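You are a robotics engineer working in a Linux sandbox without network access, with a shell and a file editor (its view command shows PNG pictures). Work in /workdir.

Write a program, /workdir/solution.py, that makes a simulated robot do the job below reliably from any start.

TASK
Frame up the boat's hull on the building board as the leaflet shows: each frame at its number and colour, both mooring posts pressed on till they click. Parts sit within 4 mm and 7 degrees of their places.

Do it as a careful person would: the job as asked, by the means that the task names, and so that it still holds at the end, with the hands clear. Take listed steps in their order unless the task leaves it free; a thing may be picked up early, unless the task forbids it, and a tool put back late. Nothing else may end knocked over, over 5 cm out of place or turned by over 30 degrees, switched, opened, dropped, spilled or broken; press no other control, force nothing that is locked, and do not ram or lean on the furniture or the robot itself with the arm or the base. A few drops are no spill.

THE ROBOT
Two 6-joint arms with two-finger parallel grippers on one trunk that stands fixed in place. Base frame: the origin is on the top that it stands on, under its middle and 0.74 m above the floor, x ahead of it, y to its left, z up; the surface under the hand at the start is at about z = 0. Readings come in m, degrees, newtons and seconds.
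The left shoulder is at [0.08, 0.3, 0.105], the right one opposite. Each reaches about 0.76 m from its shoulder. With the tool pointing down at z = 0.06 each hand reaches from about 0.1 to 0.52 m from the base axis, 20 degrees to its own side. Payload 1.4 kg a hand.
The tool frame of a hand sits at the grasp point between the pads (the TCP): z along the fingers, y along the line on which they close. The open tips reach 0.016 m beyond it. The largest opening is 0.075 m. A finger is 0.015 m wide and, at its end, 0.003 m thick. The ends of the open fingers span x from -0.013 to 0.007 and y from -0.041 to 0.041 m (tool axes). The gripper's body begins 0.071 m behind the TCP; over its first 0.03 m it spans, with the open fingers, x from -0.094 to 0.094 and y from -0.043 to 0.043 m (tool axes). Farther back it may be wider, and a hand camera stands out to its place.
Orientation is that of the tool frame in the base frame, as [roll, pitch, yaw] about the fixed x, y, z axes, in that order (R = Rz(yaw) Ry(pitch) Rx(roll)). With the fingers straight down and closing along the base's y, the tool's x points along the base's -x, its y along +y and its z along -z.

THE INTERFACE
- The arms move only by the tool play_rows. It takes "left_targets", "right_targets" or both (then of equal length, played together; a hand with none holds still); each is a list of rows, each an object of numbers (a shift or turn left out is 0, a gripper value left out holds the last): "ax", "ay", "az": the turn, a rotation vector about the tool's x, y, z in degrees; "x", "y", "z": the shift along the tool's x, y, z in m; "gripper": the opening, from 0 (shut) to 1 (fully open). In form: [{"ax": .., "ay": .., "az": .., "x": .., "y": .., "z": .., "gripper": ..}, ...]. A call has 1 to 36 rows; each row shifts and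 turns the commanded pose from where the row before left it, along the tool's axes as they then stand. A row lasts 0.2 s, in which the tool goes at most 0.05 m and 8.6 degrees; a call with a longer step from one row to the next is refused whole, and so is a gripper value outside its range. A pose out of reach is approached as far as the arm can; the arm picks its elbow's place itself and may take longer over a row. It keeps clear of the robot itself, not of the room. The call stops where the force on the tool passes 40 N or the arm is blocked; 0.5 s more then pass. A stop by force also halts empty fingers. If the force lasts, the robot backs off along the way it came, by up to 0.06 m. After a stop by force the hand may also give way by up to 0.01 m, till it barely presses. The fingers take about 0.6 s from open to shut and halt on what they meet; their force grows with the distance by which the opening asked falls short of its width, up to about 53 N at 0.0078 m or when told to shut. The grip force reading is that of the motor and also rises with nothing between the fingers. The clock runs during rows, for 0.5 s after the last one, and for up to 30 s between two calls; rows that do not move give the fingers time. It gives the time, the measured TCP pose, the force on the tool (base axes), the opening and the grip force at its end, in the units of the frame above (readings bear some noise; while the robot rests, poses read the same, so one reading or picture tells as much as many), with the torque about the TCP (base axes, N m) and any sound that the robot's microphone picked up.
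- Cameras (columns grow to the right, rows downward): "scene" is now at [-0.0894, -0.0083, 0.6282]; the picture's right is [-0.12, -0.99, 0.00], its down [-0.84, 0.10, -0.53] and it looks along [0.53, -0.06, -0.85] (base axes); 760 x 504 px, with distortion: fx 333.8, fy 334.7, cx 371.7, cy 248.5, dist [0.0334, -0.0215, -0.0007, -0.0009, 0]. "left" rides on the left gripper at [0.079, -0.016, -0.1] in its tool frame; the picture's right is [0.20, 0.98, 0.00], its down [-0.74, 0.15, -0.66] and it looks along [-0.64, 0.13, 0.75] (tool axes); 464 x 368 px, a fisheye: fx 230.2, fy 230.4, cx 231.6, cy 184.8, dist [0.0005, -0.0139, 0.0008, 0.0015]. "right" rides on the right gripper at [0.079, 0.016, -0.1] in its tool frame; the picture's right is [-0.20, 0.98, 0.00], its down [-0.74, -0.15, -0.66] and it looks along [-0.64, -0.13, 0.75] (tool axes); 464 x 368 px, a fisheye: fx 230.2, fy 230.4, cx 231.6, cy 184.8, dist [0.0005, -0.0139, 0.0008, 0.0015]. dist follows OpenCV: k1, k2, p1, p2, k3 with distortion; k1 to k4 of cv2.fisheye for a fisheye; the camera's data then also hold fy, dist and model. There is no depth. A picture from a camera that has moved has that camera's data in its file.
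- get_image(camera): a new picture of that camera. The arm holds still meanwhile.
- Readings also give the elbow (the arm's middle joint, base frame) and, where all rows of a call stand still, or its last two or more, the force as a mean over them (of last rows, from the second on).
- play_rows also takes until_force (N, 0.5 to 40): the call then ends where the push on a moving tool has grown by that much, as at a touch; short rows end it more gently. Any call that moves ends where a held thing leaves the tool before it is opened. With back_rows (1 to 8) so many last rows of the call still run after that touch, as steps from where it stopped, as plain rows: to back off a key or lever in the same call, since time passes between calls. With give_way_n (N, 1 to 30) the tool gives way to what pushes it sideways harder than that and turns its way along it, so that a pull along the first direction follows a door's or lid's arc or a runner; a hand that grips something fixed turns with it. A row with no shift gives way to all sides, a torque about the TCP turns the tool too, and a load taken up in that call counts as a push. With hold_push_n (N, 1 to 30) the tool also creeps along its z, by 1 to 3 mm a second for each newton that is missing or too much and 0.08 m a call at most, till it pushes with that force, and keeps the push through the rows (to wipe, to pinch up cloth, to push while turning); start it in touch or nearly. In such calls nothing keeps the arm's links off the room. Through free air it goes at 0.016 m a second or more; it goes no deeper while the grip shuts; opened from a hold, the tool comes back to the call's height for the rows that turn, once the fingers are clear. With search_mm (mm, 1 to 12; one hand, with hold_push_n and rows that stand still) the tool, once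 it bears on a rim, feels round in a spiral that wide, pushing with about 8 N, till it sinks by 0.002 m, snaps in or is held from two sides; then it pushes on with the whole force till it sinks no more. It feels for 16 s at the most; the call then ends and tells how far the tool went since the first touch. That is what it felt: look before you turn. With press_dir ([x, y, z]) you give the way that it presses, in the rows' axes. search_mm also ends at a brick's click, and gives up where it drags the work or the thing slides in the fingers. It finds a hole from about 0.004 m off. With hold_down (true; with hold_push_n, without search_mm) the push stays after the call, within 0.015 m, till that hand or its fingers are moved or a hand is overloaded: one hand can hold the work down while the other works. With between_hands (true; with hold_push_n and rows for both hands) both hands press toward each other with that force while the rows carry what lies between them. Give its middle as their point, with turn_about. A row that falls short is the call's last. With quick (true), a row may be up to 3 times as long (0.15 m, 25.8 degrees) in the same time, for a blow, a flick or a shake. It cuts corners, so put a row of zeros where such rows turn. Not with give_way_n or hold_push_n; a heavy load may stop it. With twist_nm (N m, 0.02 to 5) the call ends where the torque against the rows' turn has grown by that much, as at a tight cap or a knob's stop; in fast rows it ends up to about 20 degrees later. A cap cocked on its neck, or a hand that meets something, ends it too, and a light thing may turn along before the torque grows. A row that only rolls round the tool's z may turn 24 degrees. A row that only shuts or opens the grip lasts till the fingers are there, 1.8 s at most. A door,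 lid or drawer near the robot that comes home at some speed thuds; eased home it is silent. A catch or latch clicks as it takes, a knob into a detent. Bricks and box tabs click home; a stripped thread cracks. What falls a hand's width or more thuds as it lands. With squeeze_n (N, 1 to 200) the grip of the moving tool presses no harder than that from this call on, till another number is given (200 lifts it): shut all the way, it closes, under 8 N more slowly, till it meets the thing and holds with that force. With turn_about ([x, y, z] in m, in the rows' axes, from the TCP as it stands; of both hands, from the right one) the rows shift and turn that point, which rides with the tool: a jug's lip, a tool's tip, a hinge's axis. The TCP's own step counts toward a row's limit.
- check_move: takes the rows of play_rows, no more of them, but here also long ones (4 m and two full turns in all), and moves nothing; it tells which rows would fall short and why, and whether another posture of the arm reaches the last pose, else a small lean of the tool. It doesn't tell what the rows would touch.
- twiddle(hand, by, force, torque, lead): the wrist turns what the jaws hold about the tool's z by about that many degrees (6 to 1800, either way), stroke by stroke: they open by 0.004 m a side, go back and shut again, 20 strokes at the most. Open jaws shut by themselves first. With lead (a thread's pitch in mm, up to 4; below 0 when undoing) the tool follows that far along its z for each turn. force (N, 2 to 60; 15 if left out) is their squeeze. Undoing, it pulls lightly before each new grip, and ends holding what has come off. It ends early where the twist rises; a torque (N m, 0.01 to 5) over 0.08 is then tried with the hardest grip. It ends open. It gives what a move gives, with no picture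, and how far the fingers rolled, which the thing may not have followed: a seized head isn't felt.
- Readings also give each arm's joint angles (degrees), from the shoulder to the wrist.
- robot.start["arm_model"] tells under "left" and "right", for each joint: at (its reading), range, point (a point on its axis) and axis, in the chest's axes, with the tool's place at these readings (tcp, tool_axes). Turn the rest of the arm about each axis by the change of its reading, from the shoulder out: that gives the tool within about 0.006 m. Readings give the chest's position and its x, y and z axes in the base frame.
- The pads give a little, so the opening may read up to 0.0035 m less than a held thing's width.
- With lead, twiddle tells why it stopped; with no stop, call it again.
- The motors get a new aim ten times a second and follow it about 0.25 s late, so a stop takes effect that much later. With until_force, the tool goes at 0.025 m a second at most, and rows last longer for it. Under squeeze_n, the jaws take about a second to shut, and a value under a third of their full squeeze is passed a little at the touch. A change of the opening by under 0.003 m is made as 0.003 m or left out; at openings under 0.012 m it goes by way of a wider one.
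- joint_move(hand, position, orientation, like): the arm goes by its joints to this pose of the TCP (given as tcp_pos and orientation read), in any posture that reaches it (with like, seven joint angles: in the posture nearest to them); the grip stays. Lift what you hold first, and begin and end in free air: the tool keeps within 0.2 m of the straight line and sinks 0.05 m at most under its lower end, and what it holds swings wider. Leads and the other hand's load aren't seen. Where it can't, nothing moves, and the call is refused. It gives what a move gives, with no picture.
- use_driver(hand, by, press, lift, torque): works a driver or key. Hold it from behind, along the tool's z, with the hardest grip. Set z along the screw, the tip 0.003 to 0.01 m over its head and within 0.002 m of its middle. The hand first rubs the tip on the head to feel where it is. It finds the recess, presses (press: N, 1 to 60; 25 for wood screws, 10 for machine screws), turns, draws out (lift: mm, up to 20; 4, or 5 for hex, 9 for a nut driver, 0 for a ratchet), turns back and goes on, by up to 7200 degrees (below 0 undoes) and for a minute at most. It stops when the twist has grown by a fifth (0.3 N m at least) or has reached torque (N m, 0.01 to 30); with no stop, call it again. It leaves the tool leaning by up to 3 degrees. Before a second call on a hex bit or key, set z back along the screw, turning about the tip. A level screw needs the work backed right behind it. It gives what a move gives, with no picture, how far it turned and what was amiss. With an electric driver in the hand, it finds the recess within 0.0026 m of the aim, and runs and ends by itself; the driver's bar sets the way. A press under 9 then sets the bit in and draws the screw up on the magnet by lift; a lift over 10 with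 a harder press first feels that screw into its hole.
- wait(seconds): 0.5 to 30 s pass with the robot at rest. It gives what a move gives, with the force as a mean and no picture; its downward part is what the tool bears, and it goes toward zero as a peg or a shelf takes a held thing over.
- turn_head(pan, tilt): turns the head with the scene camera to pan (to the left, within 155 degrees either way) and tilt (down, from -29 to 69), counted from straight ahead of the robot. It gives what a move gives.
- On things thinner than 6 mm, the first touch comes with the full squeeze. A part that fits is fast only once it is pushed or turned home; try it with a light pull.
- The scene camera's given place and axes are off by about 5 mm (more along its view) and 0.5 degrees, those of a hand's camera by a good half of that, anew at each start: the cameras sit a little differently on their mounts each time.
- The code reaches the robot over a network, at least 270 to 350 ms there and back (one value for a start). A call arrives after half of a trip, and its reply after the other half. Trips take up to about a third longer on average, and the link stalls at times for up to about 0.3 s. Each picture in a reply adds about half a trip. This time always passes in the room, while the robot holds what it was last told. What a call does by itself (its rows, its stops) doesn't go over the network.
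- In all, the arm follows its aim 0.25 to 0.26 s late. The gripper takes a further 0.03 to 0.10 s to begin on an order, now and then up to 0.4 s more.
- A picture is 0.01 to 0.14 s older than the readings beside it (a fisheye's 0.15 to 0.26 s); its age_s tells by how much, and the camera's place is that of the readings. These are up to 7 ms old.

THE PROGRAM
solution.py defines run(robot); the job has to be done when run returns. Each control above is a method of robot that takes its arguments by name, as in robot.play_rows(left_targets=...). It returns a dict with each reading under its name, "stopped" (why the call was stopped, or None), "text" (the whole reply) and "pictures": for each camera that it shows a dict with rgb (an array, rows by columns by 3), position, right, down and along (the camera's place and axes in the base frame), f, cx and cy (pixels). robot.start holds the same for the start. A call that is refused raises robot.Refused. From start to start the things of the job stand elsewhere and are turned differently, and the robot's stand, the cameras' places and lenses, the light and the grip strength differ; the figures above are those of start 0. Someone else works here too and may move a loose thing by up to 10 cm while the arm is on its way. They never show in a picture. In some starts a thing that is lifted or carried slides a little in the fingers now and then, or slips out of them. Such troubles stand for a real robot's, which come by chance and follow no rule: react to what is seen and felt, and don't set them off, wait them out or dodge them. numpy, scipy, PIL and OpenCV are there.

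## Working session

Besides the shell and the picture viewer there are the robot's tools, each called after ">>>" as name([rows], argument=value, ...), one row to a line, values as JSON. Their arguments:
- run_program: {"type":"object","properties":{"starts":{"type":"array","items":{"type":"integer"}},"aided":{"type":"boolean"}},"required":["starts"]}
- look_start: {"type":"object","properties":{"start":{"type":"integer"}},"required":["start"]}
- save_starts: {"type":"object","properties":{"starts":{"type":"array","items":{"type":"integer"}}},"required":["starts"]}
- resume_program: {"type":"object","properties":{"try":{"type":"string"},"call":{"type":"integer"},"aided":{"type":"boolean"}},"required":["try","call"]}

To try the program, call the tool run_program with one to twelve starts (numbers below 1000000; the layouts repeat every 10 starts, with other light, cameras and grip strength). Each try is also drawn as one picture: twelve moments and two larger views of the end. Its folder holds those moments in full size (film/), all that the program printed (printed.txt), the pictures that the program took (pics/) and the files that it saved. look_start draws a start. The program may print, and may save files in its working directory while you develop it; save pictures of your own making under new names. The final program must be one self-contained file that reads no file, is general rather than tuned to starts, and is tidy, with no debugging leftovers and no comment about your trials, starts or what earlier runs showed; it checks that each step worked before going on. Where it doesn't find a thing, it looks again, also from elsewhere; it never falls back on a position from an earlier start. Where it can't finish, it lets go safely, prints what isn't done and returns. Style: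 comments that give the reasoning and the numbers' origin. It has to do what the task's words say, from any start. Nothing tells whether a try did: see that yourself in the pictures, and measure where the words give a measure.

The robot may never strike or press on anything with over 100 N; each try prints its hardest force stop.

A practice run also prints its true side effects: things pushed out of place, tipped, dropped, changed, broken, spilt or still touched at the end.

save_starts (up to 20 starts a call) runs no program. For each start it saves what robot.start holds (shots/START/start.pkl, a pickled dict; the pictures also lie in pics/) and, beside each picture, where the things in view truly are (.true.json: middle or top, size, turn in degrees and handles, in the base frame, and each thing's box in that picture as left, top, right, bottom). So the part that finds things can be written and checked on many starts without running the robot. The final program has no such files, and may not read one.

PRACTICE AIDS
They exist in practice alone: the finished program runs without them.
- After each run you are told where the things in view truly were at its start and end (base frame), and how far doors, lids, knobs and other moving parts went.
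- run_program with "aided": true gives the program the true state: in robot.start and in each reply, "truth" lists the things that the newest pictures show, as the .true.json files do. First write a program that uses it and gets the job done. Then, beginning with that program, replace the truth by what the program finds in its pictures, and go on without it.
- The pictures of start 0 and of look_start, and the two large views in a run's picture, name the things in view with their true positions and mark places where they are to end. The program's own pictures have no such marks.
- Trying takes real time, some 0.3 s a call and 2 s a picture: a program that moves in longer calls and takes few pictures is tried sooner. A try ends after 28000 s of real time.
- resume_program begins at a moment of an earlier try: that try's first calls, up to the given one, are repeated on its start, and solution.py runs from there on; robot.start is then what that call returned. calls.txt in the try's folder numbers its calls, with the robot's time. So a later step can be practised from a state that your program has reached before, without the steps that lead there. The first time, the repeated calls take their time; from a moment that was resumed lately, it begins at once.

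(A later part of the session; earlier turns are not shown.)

```bash
cd /workdir && cat src/a_base.py src/b_shape.py src/d_parts.py src/e_kin.py
```

```text
import collections
import itertools

import cv2
import numpy as np
from scipy.linalg import block_diag
from scipy.optimize import linear_sum_assignment
from scipy.spatial.transform import Rotation

# ---------------------------------------------------------------- poses
# Lengths are in mm and angles in degrees, except at the robot's interface.
# A pose is a 4 x 4 matrix; a "step" is (x, y, z, turn about x, y, z).

DEG = np.pi / 180
UP = np.array([0.0, 0.0, 1.0])


def turn(vector):
    """Rotation matrix of a rotation vector."""
    return cv2.Rodrigues(np.asarray(vector, float) * DEG)[0]


def turn_of(matrix):
    """Rotation vector of a rotation matrix."""
    return Rotation.from_matrix(matrix[:3, :3]).as_rotvec(degrees=True)


def pose(x=0.0, y=0.0, z=0.0, ax=0.0, ay=0.0, az=0.0):
    result = np.eye(4)
    result[:3, :3] = turn([ax, ay, az])
    result[:3, 3] = x, y, z
    return result


def step_of(matrix):
    return np.concatenate([matrix[:3, 3], turn_of(matrix)])


def inv(matrix):
    result = np.eye(4)
    result[:3, :3] = matrix[:3, :3].T
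    result[:3, 3] = -matrix[:3, :3].T @ matrix[:3, 3]
    return result


def apply(matrix, points):
    return np.asarray(points, float) @ matrix[:3, :3].T + matrix[:3, 3]


def shifted(matrix, offset):
    """The same pose, moved along the outer frame's axes."""
    result = matrix.copy()
    result[:3, 3] += offset
    return result


def yaw_of(matrix):
    return np.arctan2(matrix[1, 0], matrix[0, 0]) / DEG


def unit(vectors):
    return vectors / (np.linalg.norm(vectors, axis=-1, keepdims=True) + 1e-12)


def norm(vector):
    return float(np.linalg.norm(vector))


# ---------------------------------------------------------------- shapes

# Typical colours in the pictures, with white made neutral.  Only their ratios are used.
PAINTS = dict(table=(82, 98, 76), white=(215, 215, 215), wood=(125, 93, 55), deck=(204, 187, 142),
              cedar=(125, 70, 44), char=(88, 50, 29), ply=(140, 113, 68), brass=(115, 88, 26), hand=(35, 32, 32), lead=(65, 60, 57),
              copper=(105, 55, 24), navy=(29, 52, 108), red=(165, 28, 26), yellow=(205, 180, 35),
              green=(50, 120, 42), blue=(35, 75, 160), pink=(210, 135, 160), orange=(205, 108, 28),
              purple=(98, 40, 132), black=(30, 27, 28))
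PAINT_INDEX = {name: index for index, name in enumerate(PAINTS)}
TABLE = PAINT_INDEX["table"]
PAINT_LOG = np.log(np.array(list(PAINTS.values())) + 10.0)


def slab(start, way, low, high):
    """Distances at which rays enter and leave a box."""
    one, other = (low - start) / way, (high - start) / way
    return np.minimum(one, other).max(1), np.maximum(one, other).min(1)


def box_distance(points, low, high):
    return np.linalg.norm(np.maximum(low - points, points - high).clip(0), axis=-1)


class Solid:
    """An outline drawn out from `low` to `high` along one axis (0, 1, 2 for x, y, z).

    `rim` is the paint of its walls, where they differ, as the charred edges of plywood do."""

    def __init__(self, outline, axis, low, high, paint, rim=None):
        self.outline, self.axis = np.array(outline, float), axis
        self.paint, self.rim = PAINT_INDEX[paint], PAINT_INDEX[rim or paint]
        self.plane = [k for k in range(3) if k != axis]
        self.sides = np.roll(self.outline, -1, 0) - self.outline
        self.low, self.high = self.lift(self.outline.min(0), low), self.lift(self.outline.max(0), high)
        self.is_box = len(self.outline) == 4 and not self.sides.prod(1).any()

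    def lift(self, flat, level):
        return np.insert(np.asarray(flat, float), self.axis, level, -1)

    def hit(self, start, way):
        near, far = slab(start, way, self.low, self.high)
        result = np.where((near < far) & (near > 0), near, np.inf)
        some = np.nonzero(np.isfinite(result))[0]
        if self.is_box or not len(some):
            return result
        flat, corner = way[some][:, self.plane], self.outline - start[self.plane]
        cross = flat[:, :1] * self.sides[:, 1] - flat[:, 1:] * self.sides[:, 0] + 1e-15
        at = (corner[:, 0] * self.sides[:, 1] - corner[:, 1] * self.sides[:, 0]) / cross
        part = (corner[:, 0] * flat[:, 1:] - corner[:, 1] * flat[:, :1]) / cross
        ahead = (part >= 0) & (part < 1) & (at > near[some, None] - 1e-6)
        wall = np.where(ahead & (at < far[some, None]), at, np.inf).min(1)
        result[some] = np.where(ahead.sum(1) % 2 == 1, near[some], wall)
        return result

    def paint_at(self, points):
        inward = np.minimum(points - self.low, self.high - points)[:, self.axis]
        return np.where(inward > 1e-3, self.rim, self.paint)

    def distance(self, points):
        flat, level = points[:, self.plane], points[:, self.axis]
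        beyond = np.maximum(self.low[self.axis] - level, level - self.high[self.axis])
        offset = flat[:, None] - self.outline
        share = ((offset * self.sides).sum(-1) / (self.sides ** 2).sum(-1)).clip(0, 1)
        aside = np.linalg.norm(offset - share[..., None] * self.sides, axis=-1).min(1)
        level_with = (offset[..., 1] >= 0) != (offset[..., 1] >= self.sides[:, 1])
        ahead = (offset[..., 1] * self.sides[:, 0] - offset[..., 0] * self.sides[:, 1]) * self.sides[:, 1] > 0
        aside[(level_with & ahead).sum(1) % 2 == 1] *= -1
        return np.hypot(aside.clip(0), beyond.clip(0)) + np.maximum(aside, beyond).clip(None, 0)

    def edges(self):
        """Each edge's ends, the normals of its two faces, and whether it is a real corner."""
        area = (self.outline[:, 0] * self.sides[:, 1] - self.outline[:, 1] * self.sides[:, 0]).sum()
        walls = self.lift(unit(self.sides[:, ::-1] * [1, -1]) * np.sign(area), 0)
        lid, low, high = np.eye(3)[self.axis], self.low[self.axis], self.high[self.axis]
        for k, (corner, side) in enumerate(zip(self.outline, self.sides)):
            yield self.lift(corner, low), self.lift(corner + side, low), (walls[k], -lid), True
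            yield self.lift(corner, high), self.lift(corner + side, high), (walls[k], lid), True
            yield self.lift(corner, low), self.lift(corner, high), (walls[k], walls[k - 1]), walls[k] @ walls[k - 1] < 0.8


class Shape:
    """Solids, with points every millimetre or so along their edges."""

    def __init__(self, solids):
        self.solids = solids
        self.low = np.min([solid.low for solid in solids], 0)
        self.high = np.max([solid.high for solid in solids], 0)
        self.corners = np.stack(np.meshgrid(*zip(self.low, self.high)), -1).reshape(8, 3)
        rows = []
        for index, solid in enumerate(solids):
            for one, other, faces, sharp in solid.edges():
                length = norm(other - one)
                count = int(length / 1.2)
                rows += [(one + (other - one) * (k + 0.5) / count, (other - one) / length, length / count,
                          faces, sharp, index) for k in range(count)]
        self.points, self.along, self.pitch, self.faces, self.sharp, self.solid = map(np.array, zip(*rows))

    def bounds(self, start, way):
        return slab(start, way, self.low, self.high)

    def distance(self, points, limits):
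        """Distance of each point from the shape, where that is under its limit."""
        result = limits.copy()
        near = np.nonzero(box_distance(points, self.low, self.high) <= limits.clip(0))[0]
        for solid in self.solids if len(near) else []:
            some = near[box_distance(points[near], solid.low, solid.high) <= result[near].clip(0)]
            result[some] = np.minimum(result[some], solid.distance(points[some]))
        return result


def box(xs, ys, zs, paint):
    (x0, x1), (y0, y1) = sorted(xs), sorted(ys)
    return Solid([(x0, y0), (x1, y0), (x1, y1), (x0, y1)], 2, min(zs), max(zs), paint)


def rod(x, radius, low, high, paint):
    angles = np.arange(16) * np.pi / 8
    return Solid(np.stack([x + radius * np.cos(angles), radius * np.sin(angles)], 1), 2, low, high, paint)


def mirrored(half, axis):
    """A whole outline from its half, mirrored in the given coordinate."""
    flip = np.array([-1, 1] if axis == 0 else [1, -1])
    return list(half) + [tuple(flip * point) for point in np.array(half, float)[::-1] if point[axis]]


# ---------------------------------------------------------------- the kit
# All sizes were measured by fitting these outlines to close pictures of the parts.
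# In the boat's frame x points to the bow, y away from the robot and z up.

COLOURS = ["red", "yellow", "green", "blue", "pink", "orange", "purple", "black"]  # frames 1 to 8
LEVELS = (2, 8, 17, 29, 44, 60)  # heights at which the frames have these half-widths:
SECTIONS = [(19.8, 26.2, 31.2, 36.1, 38.5, 39), (26.4, 34.4, 40.1, 44.2, 46.6, 47), (33.1, 41.6, 47.2, 50.8, 52.6, 53),
            (37.0, 45.8, 51.6, 55.1, 56.7, 57), (33.6, 42.8, 48.9, 52.7, 54.6, 55), (27.6, 36.0, 42.0, 46.6, 49.5, 50),
            (21.1, 26.4, 32.7, 37.6, 41.7, 43), (15.2, 19.0, 22.7, 27.3, 31.1, 33)]
STATIONS = np.arange(-140.0, 141.0, 40.0)
BOARD_TOP, KEEL_TOP, SHEER, PEG_X, NOTCH_Y = 18.0, 40.0, 66.0, 168.0, 24.0
RACK_PITCH = 46.0


def board_shape():
    solids = [box((-220, 220), (-60, 60), (2, BOARD_TOP), "white"),
              box((-203.7, -190.7), (-15, 15), (BOARD_TOP, 60), "wood"),
              box((181, 195.6), (-15, 15), (BOARD_TOP, 27), "red")]
    for x, colour in zip(STATIONS, COLOURS):
        solids += [box((x - 8, x + 8), (-40.8, -28.7), (17, BOARD_TOP + 0.1), colour),
                   box((x - 8, x + 8), (-60.1, -59), (4.5, 15.5), colour)]
    return Shape(solids + [box(xs, (side * 3.7, side * 16.8), (BOARD_TOP, 40), "wood")
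                           for xs in ((-176, -156), (148, 168)) for side in (1, -1)])


def keel_shape():
    def tab(x):
        return [(x - 9, SHEER), (x - 9, 70), (x + 9, 70), (x + 9, SHEER)]

    outline = [(-190, 0), (-190, SHEER), *tab(-PEG_X), (-152, SHEER), (-152, KEEL_TOP)]
    for x in STATIONS:
        outline += [(x - 3.5, KEEL_TOP), (x - 2.3, 38), (x - 2.3, 20), (x + 2.3, 20), (x + 2.3, 38), (x + 3.5, KEEL_TOP)]
    outline += [(152, KEEL_TOP), (152, SHEER), *tab(PEG_X), (207, SHEER), (203, 48.5), (194.2, 28), (180, 10), (180, 0)]
    return Shape([Solid(outline, 1, -3, 3, "ply", "char")] + [rod(x, 2.75, 70, 83, "wood") for x in (-PEG_X, PEG_X)])


def stand_shape():
    solids = [box((-130, 130), (-90, 19.5), (0, 8), "wood")]
    for end in (1, -1):
        solids.append(box((end * 115, end * 127.6), (-89.9, -23), (8, 18), "wood"))
        solids += [box((end * 112, end * 127.6), (side * 3.7, side * 13.4), (8, 21.6), "wood") for side in (1, -1)]
    return Shape(solids)


def frame_shape(index):
    """A frame lies across the boat, so its outline is in y and z."""
    half = [(3.3, 14), (3.3, 0), (SECTIONS[index][0] / 2, 0), *zip(SECTIONS[index], LEVELS)]
    if 0 < index < 7:
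        half += [(NOTCH_Y + 4.9, 60), (NOTCH_Y + 4.9, 50), (NOTCH_Y - 4.9, 50), (NOTCH_Y - 4.9, 60)]
    return Shape([Solid(mirrored(half, 0), 0, -2, 2, "ply", "char"), box((-2.1, 2.1), (-11, 11), (47, 60.1), COLOURS[index])])


def rack_shape():
    """The origin is under the first slot; the others follow along x."""
    rails = [box((k * RACK_PITCH + side * 2.5, k * RACK_PITCH + side * 8.3), (-30, 30), (10, 20.5), "wood")
             for k in range(4) for side in (1, -1)]
    return Shape([box((-16, 154), (-45, 45), (0, 10), "wood")] + rails)


def bed_shape(paint):
    height = 24 if paint == "lead" else 26
    solids = [Solid(mirrored([(3.5, 12), (3.5, 0), (18, 0), (18, height)], 0), 0, -16.5, 16.5, paint)]
    if paint == "copper":
        solids += [box((-16.5, 16.5), (side * 11.3, side * 18), (height, 32), paint) for side in (1, -1)]
    if paint == "navy":
        solids += [box((side * 12, side * 16.5), (-18, 18), (height, 31), paint) for side in (1, -1)]
    return Shape(solids)


def deck_shape(end):
    """The foredeck (end 1) or afterdeck (-1), with the origin under its slot."""
    half = ([(-72.5, 45), (-42, 39), (-15, 30.5), (12, 19.7), (30, 10.6), (43, 1.6)] if end > 0 else
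            [(72.5, 49), (30, 41.3), (6, 36.3), (-12, 29), (-22, 19.7), (-26, 10.4)])
    return Shape([Solid(mirrored(half, 1), 2, 0, 4, "deck", "char"),
                  box((-end * 31, -end * 58.6), (-13, 13), (4, 16), "cedar"),
                  box((-9.2, 9.2), (-3.3, 3.3), (3.5, 4.05), "lead")])


def stringer_shape():
    """The origin is where it lies in the outermost notch at the end that is held."""
    return Shape([box((-237, 37), (-4, 4), (0, 10), "cedar")])


def post_shape():
    return Shape([rod(0, 7.4, 0, 13, "brass"), rod(0, 5.5, 13, 18, "brass"), rod(0, 8.4, 18.5, 21, "brass")])


# ---------------------------------------------------------------- the arms' geometry
# Link sizes are from robot.start["arm_model"].  The joints are pan, shoulder, elbow
# (0 when straight), wrist pitch, wrist side and roll.  All of this works on stacks of poses.

UPPER_ARM, FOREARM, WRIST = 264.0, 252.24, 74.0
SHOULDER, GRASP_POINT = np.array([20.0, 0.0, 105.0]), np.array([44.0, 0.0, 166.3])
JOINT_LOW = np.array([-148, -88, 10, -74, -88, -118.0])
JOINT_HIGH = np.array([148, 118, 161, 101.7, 88, 118.0])
DOWN = pose(ay=180)


def spin(axis, angles):
    angles = np.asarray(angles, float) * DEG
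    i, j = (axis + 1) % 3, (axis + 2) % 3
    result = np.tile(np.eye(4), angles.shape + (1, 1))
    result[..., i, i] = result[..., j, j] = np.cos(angles)
    result[..., j, i], result[..., i, j] = np.sin(angles), -np.sin(angles)
    return result


def pointing(heading, pitch):
    """The tool's turn with the camera opposite `heading`, and the fingers `pitch` ahead of down."""
    return spin(2, heading) @ spin(1, -np.asarray(pitch, float)) @ DOWN


def links(joints):
    """Frames of the shoulder, elbow, wrist, wrist's side joint and tool, seen from the arm's foot."""
    q = np.moveaxis(np.asarray(joints, float), -1, 0)
    shoulder = spin(2, q[0]) @ pose(*SHOULDER) @ spin(1, q[1])
    elbow = shoulder @ pose(z=UPPER_ARM) @ spin(1, q[2])
    wrist = elbow @ pose(z=FOREARM) @ spin(1, q[3])
    side = wrist @ pose(z=WRIST) @ DOWN @ spin(0, q[4])
    return shoulder, elbow, wrist, side, side @ spin(2, q[5]) @ DOWN @ pose(*GRASP_POINT)


def solve(tools):
    """Joints for tool poses seen from the arm's foot; the elbow is straight where they are too far."""
    centre = tools[..., :3, 3] - tools[..., :3, :3] @ GRASP_POINT
    pan = np.arctan2(centre[..., 1], centre[..., 0]) / DEG
    rest = spin(2, -pan) @ tools @ DOWN
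    lean = np.arctan2(rest[..., 0, 2], rest[..., 2, 2]) + np.pi
    out = np.hypot(centre[..., 0], centre[..., 1]) - SHOULDER[0] - WRIST * np.sin(lean)
    up = centre[..., 2] - SHOULDER[2] - WRIST * np.cos(lean)
    elbow = np.arccos(np.clip((out ** 2 + up ** 2 - UPPER_ARM ** 2 - FOREARM ** 2) / (2 * UPPER_ARM * FOREARM), -1, 1))
    shoulder = np.arctan2(out, up) - np.arctan2(FOREARM * np.sin(elbow), UPPER_ARM + FOREARM * np.cos(elbow))
    return np.stack([pan * DEG, shoulder, elbow, lean - shoulder - elbow, np.arcsin(np.clip(-rest[..., 1, 2], -1, 1)),
                     np.arctan2(rest[..., 1, 0], rest[..., 1, 1])], -1) / DEG


def leeway(joints):
    """Degrees to the nearest joint limit."""
    return np.minimum(joints - JOINT_LOW, JOINT_HIGH - joints).min(-1)
```

```bash
cd /workdir && cat src/c_vision.py src/f_find.py
```

```text
# ---------------------------------------------------------------- seeing
# Every thing is a small 3D model.  Its pose is found by laying the model's edges
# on the picture's edges, which is good to a fraction of a pixel.

class Node:
    """A frame whose pose (in its parent, or the room) is known only roughly."""

    def __init__(self, local, doubt=None, parent=None, shape=None):
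        self.parent, self.shape = parent, shape
        self.expect(local, doubt)

    def expect(self, local, doubt=None):
        """`doubt` is a covariance, or the six standard deviations of a step."""
        self.local, self.prior = local.copy(), local.copy()
        if doubt is not None:
            self.doubt = np.diag(np.square(doubt)) if np.ndim(doubt) == 1 else doubt

    def surprise(self):
        step = step_of(inv(self.prior) @ self.local)
        return step @ np.linalg.solve(self.doubt, step)

    def world(self):
        return self.local if self.parent is None else self.parent.world() @ self.local

    def chain(self):
        return [self] + ([] if self.parent is None else self.parent.chain())


class View:
    """A picture with its lens, taken from the frame `node` (x right, y down, z along)."""

    def __init__(self, picture, node):
        self.node = node
        self.rgb = np.asarray(picture["rgb"], np.float32)
        self.focal = np.array([picture["f"], picture.get("fy", picture["f"])], float)
        self.centre = np.array([picture["cx"], picture["cy"]], float)
        self.dist = np.array(picture.get("dist", np.zeros(5)), float)
        self.fisheye = picture.get("model") == "fisheye"
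        self.smooth = cv2.GaussianBlur(self.rgb, (0, 0), 0.6)
        self.size = np.array(self.rgb.shape[1::-1])

    def lens(self, points):
        """Pixels of points given in the camera's frame."""
        k = self.dist
        if self.fisheye:
            radius = np.hypot(points[..., 0], points[..., 1]) + 1e-9
            angle = np.arctan2(radius, points[..., 2])
            s = np.minimum(angle, 1.6) ** 2
            scale = angle * (1 + s * (k[0] + s * (k[1] + s * (k[2] + s * k[3])))) / radius
            return points[..., :2] * scale[..., None] * self.focal + self.centre
        depth = np.maximum(points[..., 2], 1e-3)
        x, y = points[..., 0] / depth, points[..., 1] / depth
        s = np.minimum(x * x + y * y, 2.5)
        scale = 1 + s * (k[0] + s * (k[1] + s * k[4]))
        flat = np.stack([x * scale + 2 * k[2] * x * y + k[3] * (s + 2 * x * x),
                         y * scale + 2 * k[3] * x * y + k[2] * (s + 2 * y * y)], -1)
        return flat * self.focal + self.centre

    def project(self, points):
        return self.lens(apply(inv(self.node.world()), points))

    def rays(self, pixels):
        """Unit directions in the room of the given pixels (the lens undone by iteration)."""
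        wanted = (np.asarray(pixels, float) - self.centre) / self.focal
        flat = wanted.copy()
        for _ in range(5):
            radius = np.linalg.norm(flat, axis=-1, keepdims=True) + 1e-9
            angle = radius if self.fisheye else np.arctan(radius)
            local = np.concatenate([flat * np.sin(angle) / radius, np.cos(angle)], -1)
            flat += wanted - (self.lens(local) - self.centre) / self.focal
        return local @ self.node.world()[:3, :3].T

    def on_level(self, pixels, height):
        rays, eye = self.rays(pixels), self.node.world()[:3, 3]
        return eye + rays * ((height - eye[2]) / np.minimum(rays[..., 2:], -1e-3))

    def inside(self, pixels, rim=4):
        good = ((pixels > rim) & (pixels < self.size - 1 - rim)).all(-1)
        if self.fisheye:  # the image circle ends at 60 degrees
            good &= np.linalg.norm((pixels - self.centre) / self.focal, axis=-1) < 1.04 - rim / 230
        return good

    def sample(self, pixels, image=None):
        grid = pixels.astype(np.float32)
        return cv2.remap(self.smooth if image is None else image, grid[..., 0], grid[..., 1],
                         cv2.INTER_CUBIC, borderMode=cv2.BORDER_REPLICATE)


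def cast(eye, rays, bodies):
    """What each ray meets first: its distance, the paint and the solid's identity."""
    depth = np.where(rays[:, 2] < 0, (eye[2] + 0.5) / np.maximum(-rays[:, 2], 1e-6), 1e6)
    paint = np.full(len(rays), TABLE)
    owner = np.zeros(len(rays), np.int64)
    for body in bodies:
        back = inv(body.world())
        start, way = apply(back, eye), rays @ back[:3, :3].T
        way = np.where(np.abs(way) < 1e-9, 1e-9, way)
        near, far = body.shape.bounds(start, way)
        some = np.nonzero((near < far) & (far > 0) & (near < depth))[0]
        if not len(some):
            continue
        for index, solid in enumerate(body.shape.solids):
            hit = solid.hit(start, way[some])
            first = hit < depth[some]
            depth[some[first]] = hit[first]
            paint[some[first]] = solid.paint_at(start + way[some[first]] * hit[first, None])
            owner[some[first]] = id(body) + index
    return depth, paint, owner


def colour_match(one, other, paint_one, paint_other):
    """How well (0 to 1) the colours on an edge's two sides suit the paints expected there.

    Ratios of colours do not depend on the camera's cast, and hue ratios not on shade."""
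    seen = np.log(one + 10) - np.log(other + 10)
    wanted = (PAINT_LOG[paint_one] - PAINT_LOG[paint_other])[:, None]
    seen_light, wanted_light = seen.mean(-1), wanted.mean(-1)
    seen_hue, wanted_hue = seen - seen_light[..., None], wanted - wanted_light[..., None]
    size = np.linalg.norm(wanted_hue, axis=-1)
    shade = np.abs(seen_light - wanted_light)  # shaded faces also look warmer
    hue_error = np.linalg.norm(seen_hue - wanted_hue, axis=-1) / (0.12 + 0.5 * size + 0.15 * shade)
    light_error = shade / np.where(size > 0, 0.65 + 0.1 * np.abs(wanted_light), 1.0)
    return np.exp(-0.5 * (hue_error ** 2 + light_error ** 2))


class Edges:
    """The model edges that one view should show, and the picture's edges near each."""

    def __init__(self, view, targets, bodies, reach, spacing=3.0):
        self.view, self.targets = view, targets
        eye = view.node.world()[:3, 3]
        columns = [self.outline(index, body, eye, spacing) for index, body in enumerate(targets)]
        which, local, place, pixel, normal, owner, outer = map(np.concatenate, zip(*columns))
        distance = np.linalg.norm(place - eye, axis=1)
        keep = np.nonzero(cast(eye, unit(place - eye), bodies)[0] > distance - 0.2)[0]
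        beside = [cast(eye, view.rays(pixel[keep] + side * 1.8 * normal[keep]), bodies) for side in (1, -1)]
        own = [hit[2] == owner[keep] for hit in beside]
        # An edge counts where its solid shows beside it and nothing nearer crowds it.
        crowded = [~mine & (hit[0] < distance[keep] - 12) for mine, hit in zip(own, beside)]
        good = np.where(outer[keep], own[0] != own[1], own[0] & own[1]) & ~crowded[0] & ~crowded[1]
        keep = keep[good]
        self.which, self.local = which[keep], local[keep]
        self.pixel, self.normal = pixel[keep], normal[keep]
        self.paints = [hit[1][good] for hit in beside]
        self.search(reach)

    def outline(self, index, body, eye, spacing):
        shape, frame, view = body.shape, body.world(), self.view
        sight = apply(inv(frame), eye) - shape.points
        front = (shape.faces * sight[:, None]).sum(-1) > 0
        outer = front[:, 0] != front[:, 1]
        some = np.nonzero(outer | (front[:, 0] & shape.sharp))[0]
        place = apply(frame, shape.points[some])
        pixel = view.project(place)
        along = view.project(apply(frame, shape.points[some] + shape.along[some] * 0.1)) - pixel
        # Thin the points out to about one for every few pixels of edge.
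        covered = np.cumsum(np.minimum(np.linalg.norm(along, axis=1) * 10 * shape.pitch[some] / spacing, 1))
        good = view.inside(pixel) & (np.diff(np.floor(covered), prepend=0) > 0)
        some, along = some[good], unit(along[good])
        probe = place[good] + shape.faces[some].sum(1) @ frame[:3, :3].T * 0.03
        return (np.full(len(some), index), shape.points[some], probe, pixel[good],
                along[:, ::-1] * [1, -1], id(body) + shape.solid[some], outer[some])

    def search(self, reach):
        """Rate every edge that the picture has within `reach` pixels across each model edge."""
        self.offsets = np.arange(-reach - 2, reach + 2.01, 0.5)
        self.place = self.quality = np.zeros((len(self.pixel), 1))
        if not len(self.pixel) or not reach:
            return
        line = self.pixel[:, None] + self.offsets[:, None] * self.normal[:, None]
        along = self.normal[:, None, ::-1] * [1, -1]
        colour = np.maximum(sum(self.view.sample(line + k * along) for k in (-1, 0, 1)) / 3, 0)
        slope = np.linalg.norm(colour[:, 2:] - colour[:, :-2], axis=-1)
        before, middle, after = slope[:, 2:-4], slope[:, 3:-3], slope[:, 4:-2]
        peak = (middle >= before) & (middle > after) & self.view.inside(line[:, 4:-4], 3)
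        fine = 0.25 * (after - before) / np.maximum(2 * middle - before - after, 1e-6)
        match = colour_match(colour[:, 8:], colour[:, :-8], *self.paints)
        contrast = middle / (np.linalg.norm(colour[:, 4:-4], axis=-1) * 0.05 + 3)
        quality = peak * match * contrast ** 2 / (1 + contrast ** 2)
        quality[self.paints[0] == self.paints[1]] *= 0.6  # grain and shade look like such edges
        best = np.argsort(-quality, axis=1)[:, :2 + int(reach) // 2]
        self.place = np.take_along_axis(self.offsets[4:-4] + np.clip(fine, -0.3, 0.3), best, 1)
        self.quality = np.take_along_axis(quality, best, 1)

    def linearise(self, free):
        """How far each model edge has moved across itself, and its slope by each free step."""
        place = np.zeros_like(self.local)
        for index, body in enumerate(self.targets):
            place[self.which == index] = apply(body.world(), self.local[self.which == index])
        pixel = self.view.project(place)
        slope = np.stack([((self.view.project(place + 0.01 * axis) - pixel) * self.normal).sum(1) * 100
                          for axis in np.eye(3)], 1)
        jacobian = np.zeros((len(place), 6 * len(free)))
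        for k, node in enumerate(free):
            sign = np.array([node in body.chain() for body in self.targets], float)
            sign = sign[self.which] - (node in self.view.node.chain())
            frame = node.world()
            twist = np.cross(place - frame[:3, 3], slope) * DEG
            jacobian[:, 6 * k:6 * k + 6] = np.hstack([slope @ frame[:3, :3], twist @ frame[:3, :3]]) * sign[:, None]
        return ((pixel - self.pixel) * self.normal).sum(1), jacobian

    def agreement(self, moved, width):
        return self.quality * np.exp(-0.5 * ((self.place - moved[..., None]) / width) ** 2)


EDGE_NOISE = 1.2  # px; more than a single point's scatter, since neighbours err alike


def settle(sets, free, widths):
    """Gauss-Newton steps with each point drawn to the edges near it; returns the information."""
    stiffness = block_diag(*[np.linalg.inv(node.doubt) for node in free])
    for width in widths:
        information = stiffness.copy()
        pull = -stiffness @ np.concatenate([step_of(inv(node.prior) @ node.local) for node in free])
        for edges in sets:
            moved, jacobian = edges.linearise(free)
            share = edges.agreement(moved, width)
            share *= edges.quality.clip(0, 0.5) * 2 / (share.sum(1, keepdims=True) + 0.08)
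            scaled = jacobian / max(EDGE_NOISE, width) ** 2
            information += scaled.T @ (jacobian * share.sum(1)[:, None])
            pull += scaled.T @ (share * (edges.place - moved[:, None])).sum(1)
        for node, step in zip(free, np.linalg.solve(information, pull).reshape(-1, 6)):
            node.local = node.local @ pose(*step)
    return information


def merit(sets, free, width=1.0):
    """The edges' agreement with the picture, less the price of leaving the expected poses."""
    total = sum(edges.agreement(edges.linearise([])[0], width).max(1).sum() for edges in sets)
    return total - sum(node.surprise() for node in free)


def fit(views, targets, bodies, free, reach=None, tries=3):
    """Move the `free` nodes till the `targets` lie on the pictures; `bodies` may hide them."""
    root = block_diag(*[np.linalg.cholesky(node.doubt) for node in free])
    if reach is None:  # as far as the doubts let most of the edges stray
        strays = np.vstack([Edges(view, targets, bodies, 0, 8.0).linearise(free)[1] @ root for view in views])
        reach = int(np.clip(2.5 * np.percentile([0, *np.linalg.norm(strays, axis=1)], 85), 5, 32))
    sets = [Edges(view, targets, bodies, reach, 4.0) for view in views]
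    # Draw poses from the doubts and start from the best, lest a wrong edge catch the model.
    draws = np.random.default_rng(0).normal(size=(1500, len(root))) * np.linspace(0, 1.5, 1500)[:, None]
    score = -0.5 * (draws ** 2).sum(1)
    draws = draws @ root.T
    for edges in sets:
        table = np.stack([edges.agreement(np.full(len(edges.pixel), at), 1 + reach / 8).max(1)
                          for at in edges.offsets], 1)
        column = (edges.linearise(free)[1] @ draws.T - edges.offsets[0]) * 2 + 0.5
        score += np.take_along_axis(table, column.astype(int).clip(0, table.shape[1] - 1), 1).sum(0)
    start, results = [node.local for node in free], []
    for index in [0, *np.argsort(-score)[:tries]]:
        for node, local, step in zip(free, start, draws[index].reshape(-1, 6)):
            node.local = local @ pose(*step)
        settle(sets, free, [1 + reach / 5, 1 + reach / 8, 2, 1.5, 1.2])
        results.append((merit(sets, free), [node.local for node in free]))
    for node, local in zip(free, max(results, key=lambda result: result[0])[1]):
        node.local = local
    if reach > 15:  # after so long a way, other edges are in sight
        return fit(views, targets, bodies, free, 10, tries)
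    for near, widths in ((5, [2, 1.5, 1.2]), (3, [1.2, 0.9, 0.8, 0.8])):
        sets = [Edges(view, targets, bodies, near) for view in views]
        information = settle(sets, free, widths)
    return Fit(sets, free, information)


class Fit:
    """The outcome of a fit: how well each target is borne out, and how sure each pose is."""

    def __init__(self, sets, free, information):
        self.sets, self.free = sets, free
        self.covariance = np.linalg.inv(information)
        self.which = np.concatenate([edges.which for edges in sets])
        self.agreed = np.concatenate([edges.agreement(edges.linearise([])[0], 1.0).max(1) for edges in sets])
        self.telling = np.concatenate([edges.paints[0] != edges.paints[1] for edges in sets])

    def support(self, *bodies):
        """Share of the bodies' edges between two paints that the picture shows, and their number."""
        mine = np.isin(self.which, [self.sets[0].targets.index(body) for body in bodies]) & self.telling
        return float((self.agreed[mine] > 0.15).sum() / max(mine.sum(), 1)), int(mine.sum())

    def spread(self, node):
        k = 6 * self.free.index(node)
        return self.covariance[k:k + 6, k:k + 6]


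# ---------------------------------------------------------------- finding things
# With no idea where a thing is, its coloured silhouette is tried, at every turn,
# on each patch of its colour.  The edge fit then gives the exact place.

def hue_of(logs):
    return logs[..., [0, 2]] - logs[..., 1:2]


class Search:
    """A picture's colours, balanced on the green table, and the things already known in it."""

    def __init__(self, view):
        self.view, self.eye = view, view.node.world()[:3, 3]
        self.pixels = np.stack(np.meshgrid(*map(np.arange, view.size)), -1)
        self.rays = view.rays(self.pixels)
        logs = np.log(view.smooth + 10)
        table, some = PAINT_LOG[TABLE], logs[self.rays[..., 2] < -0.5][::5]
        for width in (0.12, 0.08, 0.05, 0.05):  # the commonest hue near green is the table's
            weight = np.exp(-0.5 * (((hue_of(some) - hue_of(table)) / width) ** 2).sum(-1))
            table = weight @ some / weight.sum()
        self.logs = logs - (table - PAINT_LOG[TABLE]).astype(np.float32)
        self.maps = np.stack([self.likeness(self.logs, paint) for paint in range(len(PAINTS))])
        self.maps[:, ~view.inside(self.pixels, 1)] = 0
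        self.known, self.taken = [], np.zeros(view.size[::-1], bool)

    @staticmethod
    def likeness(logs, paint):
        """0 to 1.  Shade darkens a face by up to two thirds and takes some of its colour."""
        wanted = hue_of(PAINT_LOG[paint])
        hue = np.linalg.norm(hue_of(logs) - wanted, axis=-1) / (0.1 + 0.17 * norm(wanted))
        light = logs.mean(-1) - PAINT_LOG[paint].mean()
        light /= np.where(light > 0, 0.5, 0.45 if paint == PAINT_INDEX["white"] else 0.8)
        return (1 / (1 + 0.25 * (hue ** 2 + light ** 2) ** 2)).astype(np.float32)

    def claim(self, bodies):
        self.known += bodies
        self.taken |= (cast(self.eye, self.rays.reshape(-1, 3), bodies)[2] > 0).reshape(self.taken.shape)

    def slide(self, root, bodies, reach):
        """The best score of the silhouette as it slides over the table, and the pose for it."""
        corners = self.view.project(np.vstack([apply(body.world(), body.shape.corners) for body in bodies]))
        low, high = corners.min(0), corners.max(0)
        pitch = max(1.0, np.sqrt((high - low).prod() / 1200))
        grid = np.stack(np.meshgrid(*[np.arange(a - 3 * pitch, b + 3 * pitch, pitch) for a, b in zip(low, high)]), -1)
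        rays = self.view.rays(grid.reshape(-1, 2))
        depth, paint, _ = cast(self.eye, rays, bodies)
        own = (paint != TABLE).reshape(grid.shape[:2]).astype(np.uint8)
        rim = (cv2.dilate(own, np.ones((5, 5))) > cv2.dilate(own, np.ones((2, 2)))).ravel()
        counts = np.bincount(paint)[paint]
        weight = np.where(paint != TABLE, counts ** -0.3, 0)  # small patches of another colour tell much
        weight = 0.65 * weight / max(weight.sum(), 1e-9) + 0.35 * rim / max(rim.sum(), 1)
        used = np.nonzero(weight)[0]
        steps = np.linspace(-reach, reach, 11)
        shifts = np.stack([*np.meshgrid(steps, steps), np.zeros((11, 11))], -1).reshape(-1, 3)
        middle = apply(bodies[0].world(), bodies[0].shape.corners.mean(0))
        moved = grid.reshape(-1, 2)[used] + (self.view.project(middle + shifts) - self.view.project(middle))[:, None]
        x, y = np.moveaxis(np.rint(moved).astype(int).clip(0, self.view.size - 1), -1, 0)
        scores = np.where(self.taken[y, x], 0.45, self.maps[paint[used], y, x]) @ weight[used]
        return scores.max(), shifted(root.local, shifts[scores.argmax()])

    def patches(self, paint, size, height, count):
        """Places within the arms' reach where the paint stands out from its surroundings."""
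        x, y = np.meshgrid(np.arange(-40.0, 760, 3), np.arange(-800.0, 800, 3))
        places = np.stack([x, y, np.full(x.shape, height)], -1)
        pixels = self.view.project(places)
        seen = self.view.sample(pixels, self.maps[PAINT_INDEX[paint]] * ~self.taken) * self.view.inside(pixels, 1)
        rating = cv2.GaussianBlur(seen, (0, 0), size / 12) - 0.8 * cv2.GaussianBlur(seen, (0, 0), size / 4)
        for _ in range(count):
            best = np.unravel_index(rating.argmax(), rating.shape)
            yield places[best] * [1, 1, 0]
            rating[np.hypot(x - x[best], y - y[best]) < size * 0.7] = -1

    def locate(self, root, bodies, paint, period=360, count=5):
        """Put `root`, which carries the bodies, where they show best; returns the score (0 to 1)."""
        root.local = np.eye(4)
        corners = np.vstack([apply(body.world(), body.shape.corners) for body in bodies])
        middle, extent = (corners.min(0) + corners.max(0)) / 2, np.ptp(corners, axis=0)
        size, pitch = np.sqrt(extent[:2].prod()), np.clip(2400 / extent[:2].max(), 8, 20)
        centring, results = pose(-middle[0], -middle[1]), []

        def best_of(poses, reach):
            tried = []
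            for root.local in poses:
                tried.append(self.slide(root, bodies, reach))
            return max(tried, key=lambda result: result[0])

        for place in self.patches(paint, size, middle[2], count):
            results.append(best_of([pose(*place, az=yaw) @ centring for yaw in np.arange(0, period, pitch)], size / 3))
        results = sorted(results, key=lambda result: -result[0])[:3]
        if period == 360:  # only details tell the two ends of a long thing apart
            results.append((0, results[0][1] @ inv(centring) @ pose(az=180) @ centring))
        for k, (_, rough) in enumerate(results):
            turns = [0] if period == 1 else np.linspace(-0.6, 0.6, 5) * pitch
            _, rough = best_of([rough @ inv(centring) @ pose(az=yaw) @ centring for yaw in turns], size / 10)
            root.expect(rough, on_table(4, pitch / 3))
            shown = fit([self.view], bodies, bodies + self.known, [root], reach=6).support(*bodies)[0]
            results[k] = (self.slide(root, bodies, 1)[0] * (0.5 + 0.5 * shown), root.local)
        score, found = max(results, key=lambda result: result[0])
        root.expect(found)
        return score

    def colour_at(self, points):
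        return np.median(self.view.sample(self.view.project(points)[None], self.logs)[0], 0)

    def clutter(self):
        """Masks, over the table's cells, of whatever else lies there and of the tall white cards."""
        pixels = self.view.project(CELLS)
        unknown = 1 - cv2.dilate(self.taken.astype(np.uint8), np.ones((7, 7)))
        greenish = np.linalg.norm(hue_of(self.logs) - hue_of(PAINT_LOG[TABLE]), axis=-1) < 0.17
        low = cv2.morphologyEx(~greenish * unknown, cv2.MORPH_OPEN, np.ones((3, 3)))
        white = cv2.blur(self.maps[PAINT_INDEX["white"]] * unknown, (25, 25)) > 0.45
        tall = cv2.morphologyEx(low, cv2.MORPH_OPEN, np.ones((15, 15))) * cv2.dilate(white * low, np.ones((21, 21)))
        robot = (CELLS[..., 0] < 110) | (np.hypot(CELLS[..., 0] - 60, np.abs(CELLS[..., 1]) - 320) < 110)
        low, tall = (self.view.sample(pixels, mask.astype(np.float32)) > 0.5 for mask in (low, tall))
        return low & ~robot, tall & (CELLS[..., 0] > 300)  # nearer white is the robot's own


def on_table(shift, yaw):
    """The doubt of a thing that stands flat on something level."""
    return [shift, shift, 0.05, 0.03, 0.03, yaw]


CELL = 4.0
CELLS = np.stack([*np.meshgrid(np.arange(-100, 900, CELL), np.arange(-900, 900, CELL), indexing="ij"),
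                  np.zeros((250, 450))], -1)
```

```bash
cd /workdir && cat src/g_arm.py
```

```text
# ---------------------------------------------------------------- the arms
# A finger's thickness and far edge at five levels of the tool's z, measured in the
# hand cameras' pictures.  Its near face lies at x = 7.
FINGER = np.array([(16, 2.5, -4.2), (0, 4.3, -20.8), (-16, 7.3, -33.8), (-34, 14.2, -49), (-50, 19.9, -60)])
TIP = pose(1.4, 0, 16)  # between the fingers' ends
FULL_OPENING = 75.0
STIFFNESS = np.array([200, 150, 170, 80, 20, 10.0])  # N m / rad, from the joints' give under a push
PARKED = np.array([115, 0, 75, 95, 0, 0.0])       # folded, beside and behind the work
OUT_OF_SIGHT = np.array([135, 28, 42, 97, 0, 0.0])  # hides none of the table from the scene camera


def finger_shell(sign):
    """The two faces of a finger that a hand camera sees; their edges tell where the camera sits."""
    front = [(0, 16)] + [(sign * thick, z) for z, thick, _ in FINGER] + [(0, -50)]
    inner = [(6.8, 16)] + [(far, z) for z, _, far in FINGER] + [(6.8, -50)]
    return Shape([Solid(front, 0, 6.8, 7, "hand"), Solid(inner, 1, -0.1, 0.1, "hand")])


def finger_bulk(sign):
    """A little more than all that a finger and its slide can hide."""
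    solids = [box((-94, 9), (-sign * 40, sign * 26), (-90, -47), "hand")]
    levels = np.linspace(16, -50, 9)
    thick, far = (np.interp(-levels, -FINGER[:, 0], FINGER[:, k]) for k in (1, 2))
    for k in range(8):
        outline = [(7.3, levels[k] + 0.3), (far[k] - 0.5, levels[k] + 0.3), (far[k + 1] - 0.5, levels[k + 1]), (7.3, levels[k + 1])]
        solids.append(Solid(outline, 1, *sorted((-sign * 0.3, sign * thick[k + 1])), "hand"))
    return Shape(solids)


def finger_pose(sign, opening):
    """The fingers splay by 2.5 degrees, so that their tips meet first."""
    return pose(0, sign * (opening / 2 - 0.2), 16, sign * 2.5) @ pose(z=-16)


FINGER_BULKS = {sign: finger_bulk(sign) for sign in (1, -1)}
WRIST_BULK = Shape([box((-80, -8), (-36, 36), (-215, -90), "hand"), box((-8, 108), (-38, 38), (-130, -86), "hand")])


def hand_bodies(tool, opening):
    """A hand as something that hides things and is in the way."""
    return [Node(finger_pose(sign, opening), None, tool, FINGER_BULKS[sign]) for sign in (1, -1)] + [
        Node(np.eye(4), None, tool, WRIST_BULK)]


def hand_balls(sign, opening):
    """Balls (x, y, z, radius) in the tool's frame that stand for the hand in checks for room."""
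    balls = []
    for z in (14.7, 10, 5, 0, -8, -16, -25, -34, -43):
        thick, far = (np.interp(-z, -FINGER[:, 0], FINGER[:, k]) for k in (1, 2))
        radius, splay = thick / 2, (16 - z) * 0.04
        balls += [(x, side * (opening / 2 + radius + splay), z, radius) for side in (1, -1)
                  for x in np.linspace(far + radius, 7 - radius, 2 if z > 3 else 3)]
    balls += [(x, y, -72, 16) for x in (-80, -55, -30, -6) for y in (-29, 0, 29)]
    balls += [(-44, 0, z, 34) for z in (-105, -140, -175)]
    return np.array(balls + [(20, -5 * sign, -114, 15), (50, -10 * sign, -108, 16), (85, -17 * sign, -107, 23)])


def camera_pose(picture):
    axes = Rotation.from_matrix(np.array([picture["right"], picture["down"], picture["along"]]).T)
    return pose(*np.array(picture["position"]) * 1000, *axes.as_rotvec(degrees=True))


class Mishap(Exception):
    """A step did not work out and has to be tried again."""


class Slip(Mishap):
    """The held part has fallen."""


class Arm:
    """An arm's readings and command, and what the pictures have taught about its errors.

    The readings are off by a few degrees in the joints.  Those offsets, and the foot's place
    relative to the board, are learnt by a Kalman filter; `fix` is what is left over at one place."""

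    def __init__(self, robot, side):
        self.robot, self.side, self.sign = robot, side, 1 if side == "left" else -1
        self.foot = pose(60, 300 * self.sign)
        self.error, self.error_doubt = np.zeros(9), np.diag(np.square([1.5, 1, 1, 2.5, 1.5, 3.5, 6, 6, 1.5]))
        self.fix, self.fresh, self.held = np.eye(4), True, None
        self.lag, self.sides, self.glides = np.zeros(6), np.ones(6), 0
        self.friction = np.array([0.05, 0.2, 0.3, 0.7, 0.65, 0.6])
        self.tool = Node(np.eye(4))
        self.palm = Node(np.eye(4), parent=self.tool)
        self.shells = [Node(np.eye(4), None, self.tool, finger_shell(sign)) for sign in (1, -1)]
        self.note(robot.start)
        self.aim = self.joints
        self.mount = inv(self.foot @ links(self.joints)[-1]) @ camera_pose(robot.start["pictures"][side])
        self.camera = Node(self.mount, [2, 2, 3.4, 0.3, 0.3, 0.3], self.tool)

    def note(self, reply):
        self.reply = reply
        turned = Rotation.from_euler("xyz", reply[self.side + "_orientation"], degrees=True)
        reading = pose(*np.array(reply[self.side + "_tcp_pos"]) * 1000, *turned.as_rotvec(degrees=True))
        self.joints = solve(inv(self.foot) @ reading)
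        self.tool.local = self.true_pose(self.joints) @ self.fix
        self.opening = reply[self.side + "_width"] * 1000
        self.fingers = hand_bodies(self.tool, self.opening)[:2]
        for shell, finger in zip(self.shells, self.fingers):
            shell.local = finger.local

    def true_pose(self, joints, error=None):
        error = self.error if error is None else error
        return shifted(self.foot, error[6:]) @ links(joints + error[:6])[-1]

    def joints_for(self, tools):
        return solve(inv(shifted(self.foot, self.error[6:])) @ tools @ inv(self.fix)) - self.error[:6]

    def picture(self):
        """A view from the hand camera, with the tool expected where the readings put it."""
        picture = self.robot.get_image(camera=self.side)["pictures"][self.side]
        self.joints = solve(inv(self.foot) @ camera_pose(picture) @ inv(self.mount))
        slopes = self.slopes()
        # Play in the gears: about 0.25 degrees in the wrist, less in the large joints.
        play = np.diag(np.square([0.12, 0.12, 0.12, 0.3, 0.3, 0.3, 0.6, 0.6, 0.6]))
        doubt = slopes @ (play + self.error_doubt * self.fresh) @ slopes.T
        self.tool.expect(self.true_pose(self.joints) @ self.fix, doubt)
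        return View(picture, self.camera)

    def slopes(self):
        back = inv(self.true_pose(self.joints))
        return np.stack([step_of(back @ self.true_pose(self.joints, self.error + nudge)) * 100
                         for nudge in np.eye(9) * 0.01], 1)

    def learn(self, result):
        """Take over the tool pose that a fit found."""
        if self.fresh:
            gain = self.error_doubt @ self.slopes().T @ np.linalg.inv(self.tool.doubt)
            self.error = self.error + gain @ step_of(inv(self.tool.prior) @ self.tool.local)
            self.error_doubt = self.error_doubt - gain @ (self.tool.doubt - result.spread(self.tool)) @ gain.T
            self.error_doubt += np.diag(np.square([0.05] * 6 + [0.3] * 3))  # they change with posture
        self.fix, self.fresh = inv(self.true_pose(self.joints)) @ self.tool.local, False

    def balls(self, joints, opening, load=None):
        """Centres (in the room) and radii of the hand's and the links' balls, for a stack of joints."""
        frames = [shifted(self.foot, self.error[6:]) @ frame for frame in links(joints + self.error[:6])]
        hand = hand_balls(self.sign, opening)
        if load is not None:
            hand = np.vstack([hand, np.insert(load, 3, 2, 1)])
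        centres = [np.einsum("nij,kj->nki", frames[4][:, :3, :3], hand[:, :3]) + frames[4][:, None, :3, 3]]
        for one, other, count in ((3, 2, 2), (2, 1, 5), (1, 0, 5)):
            share = np.arange(count)[:, None] / count
            centres.append(frames[one][:, None, :3, 3] * (1 - share) + frames[other][:, None, :3, 3] * share)
        return np.concatenate(centres, 1), np.concatenate([hand[:, 3], np.full(12, 40.0)])

    def play(self, aims, opening=None, **options):
        """Take the command through these joints, one in each row; False if the call was stopped."""
        rows = [dict(zip(("x", "y", "z", "ax", "ay", "az"), map(float, step * [1e-3, 1e-3, 1e-3, 1, 1, 1])))
                for step in self.steps([self.aim, *aims])]
        if opening is not None:
            rows[0]["gripper"] = float(np.clip(opening / FULL_OPENING, 0, 1))
        self.aim = aims[-1]
        for first in range(0, len(rows), 36):
            self.note(self.robot.play_rows(**{self.side + "_targets": rows[first:first + 36]}, **options))
            stopped = self.reply["stopped"] or "out of reach" in self.reply["text"]
            if stopped:
                self.aim = self.joints  # the robot then counts on from where it is
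            if self.held and (self.opening < 1.2 or "left the tool" in self.reply["text"]):
                raise Slip(f"the {self.held.name} slipped out of the fingers")
            if stopped:
                return False
        return True

    @staticmethod
    def steps(joints):
        tools = links(np.array(joints))[-1]
        return [step_of(inv(one) @ other) for one, other in zip(tools, tools[1:])]

    def paced(self, path, pace, rest=0):
        """Aims along a path of joints, at most `pace` mm apart, and `rest` more at its end."""
        corners = np.array([self.aim, *path])
        fine = np.vstack([np.linspace(one, other, 8, endpoint=False) for one, other in zip(corners, corners[1:])]
                         + [corners[-1:]])
        effort = [max(norm(step[:3]) / pace, norm(step[3:]) / min(pace / 2, 7.5)) for step in self.steps(fine)]
        effort = np.cumsum([0] + effort) + np.arange(len(fine)) * 1e-9
        marks = np.linspace(0, effort[-1], int(np.ceil(effort[-1])) + 1)[1:]
        return [*np.stack([np.interp(marks, effort, joint) for joint in fine.T], 1)] + [corners[-1]] * rest

    def aim_for(self, tools):
        return self.joints_for(tools) + self.lag

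    def line(self, goal, pace, rest=0):
        """Aims along the straight line to a true pose."""
        start = self.true_pose(self.aim - self.lag) @ self.fix
        step = step_of(inv(start) @ goal)
        shares = np.linspace(0, 1, 2 + int(norm(step[:3]) / 15))[1:]
        return self.paced(self.aim_for(np.array([start @ pose(*step * share) for share in shares])), pace, rest)

    def glide(self, goal):
        """Come down to a true pose so that it can be hit again.

        The joints stick, so small corrections do nothing or too much.  Each joint is
        therefore backed off past its friction and eased in from the side that the way
        on down keeps it on.  It then trails its aim by much the same `lag` every time."""
        joints = self.joints_for(goal)
        back = self.joints_for(pose(z=10) @ goal) - joints
        if not self.glides:
            self.sides = np.where(back < -0.01, -1, 1)
            self.lag = -self.sides * self.friction
        back = self.sides * np.maximum(np.abs(back), [0, 1, 1, 2.4, 2.6, 2.6])
        x, y = links(np.array([joints, joints + back]))[-1][:, :2, 3].T
        back[0] = -np.diff(np.arctan2(y, x))[0] / DEG  # the pan hardly sticks; it undoes the swing
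        aim = joints + self.lag
        if not self.play(self.paced([aim + back], 12, 2) + [aim + back * share for share in (0.7, 0.45, 0.25, 0.1, 0, 0)]):
            return False
        self.glides += 1
        log("       lag", self.sides * (self.joints - aim), step_of(links(self.joints)[-1])[:3] - step_of(links(joints)[-1])[:3])
        self.lag = self.lag + (aim - self.joints - self.lag) * (0.85 if self.glides == 1 else 0.6)
        self.friction += (-self.sides * self.lag - self.friction) * 0.15
        return True

    def shift(self, offsets, **options):
        """Take the command, as it stands, through these offsets along the room's axes."""
        start = self.true_pose(self.aim) @ self.fix
        return self.play(list(self.joints_for(np.array([shifted(start, offset) for offset in offsets]))), **options)

    def springs(self, point):
        """For a force at a point of the load: the change of aim for each newton, and the give in mm."""
        local = apply(inv(self.true_pose(self.joints)), point)
        lever = np.array([apply(self.true_pose(self.joints + nudge), local) - point for nudge in np.eye(6) * 0.01]) * 100
        change = lever / STIFFNESS[:, None] / 1000 / DEG ** 2
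        return change, lever.T @ change

    def grip(self, opening):
        self.play([self.aim] * 2, opening)


class Room:
    """All that the arms must keep clear of."""

    def __init__(self):
        self.bodies, self.gaps = [], None

    def set_clutter(self, masks):
        self.gaps = [cv2.distanceTransform((~mask).astype(np.uint8), cv2.DIST_L2, 5) * CELL - CELL / 2 for mask in masks]

    def distance(self, points, limits, without=()):
        """How far the points are from everything, as far as their limits."""
        x, y, z = points.T
        result = np.minimum(limits, np.hypot(x, y) - 45)  # the camera's mast
        if self.gaps:
            def gap(kind, ahead):
                cells = np.rint((np.stack([ahead, y]) - CELLS[0, 0, :2, None]) / CELL).astype(int)
                return self.gaps[kind][cells[0].clip(0, len(CELLS) - 1), cells[1].clip(0, CELLS.shape[1] - 1)]

            # The low things on the table are at most 50 mm high; the cards lean back by about 30 degrees.
            result = np.minimum(result, np.hypot(gap(0, x), (z - 50).clip(0)))
            result = np.minimum(result, np.hypot(gap(1, x - 0.5 * z), (z - 260).clip(0)))
        for body in self.bodies:
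            if body not in without:
                result = body.shape.distance(apply(inv(body.world()), points), result)
        return result

    def clearance(self, arm, joints, opening, load=None, without=(), floor=0.0, enough=30.0):
        """The least gap between the arm and anything else, for each of a stack of joints."""
        centres, radii = arm.balls(joints, opening, load)
        limits = np.minimum(radii + enough, centres[..., 2] - floor)
        limits[:, -12:] = radii[-12:] + enough
        for y in (300, -300):  # the other arm's foot, and the hand against its own
            column = np.linalg.norm(centres - np.clip(centres, [60, y, 0], [60, y, 130 if y * arm.sign > 0 else 400]), axis=-1)
            count = len(radii) - (5 if y * arm.sign > 0 else 0)
            limits[:, :count] = np.minimum(limits, column - 70)[:, :count]
        upper_arm = np.linalg.norm(centres[:, :-12, None] - centres[:, None, -5:], axis=-1).min(-1) - 50
        limits[:, :-12] = np.minimum(limits[:, :-12], upper_arm)
        gaps = self.distance(centres.reshape(-1, 3), limits.ravel(), without).reshape(limits.shape)
        return (gaps - radii).min(1)
```

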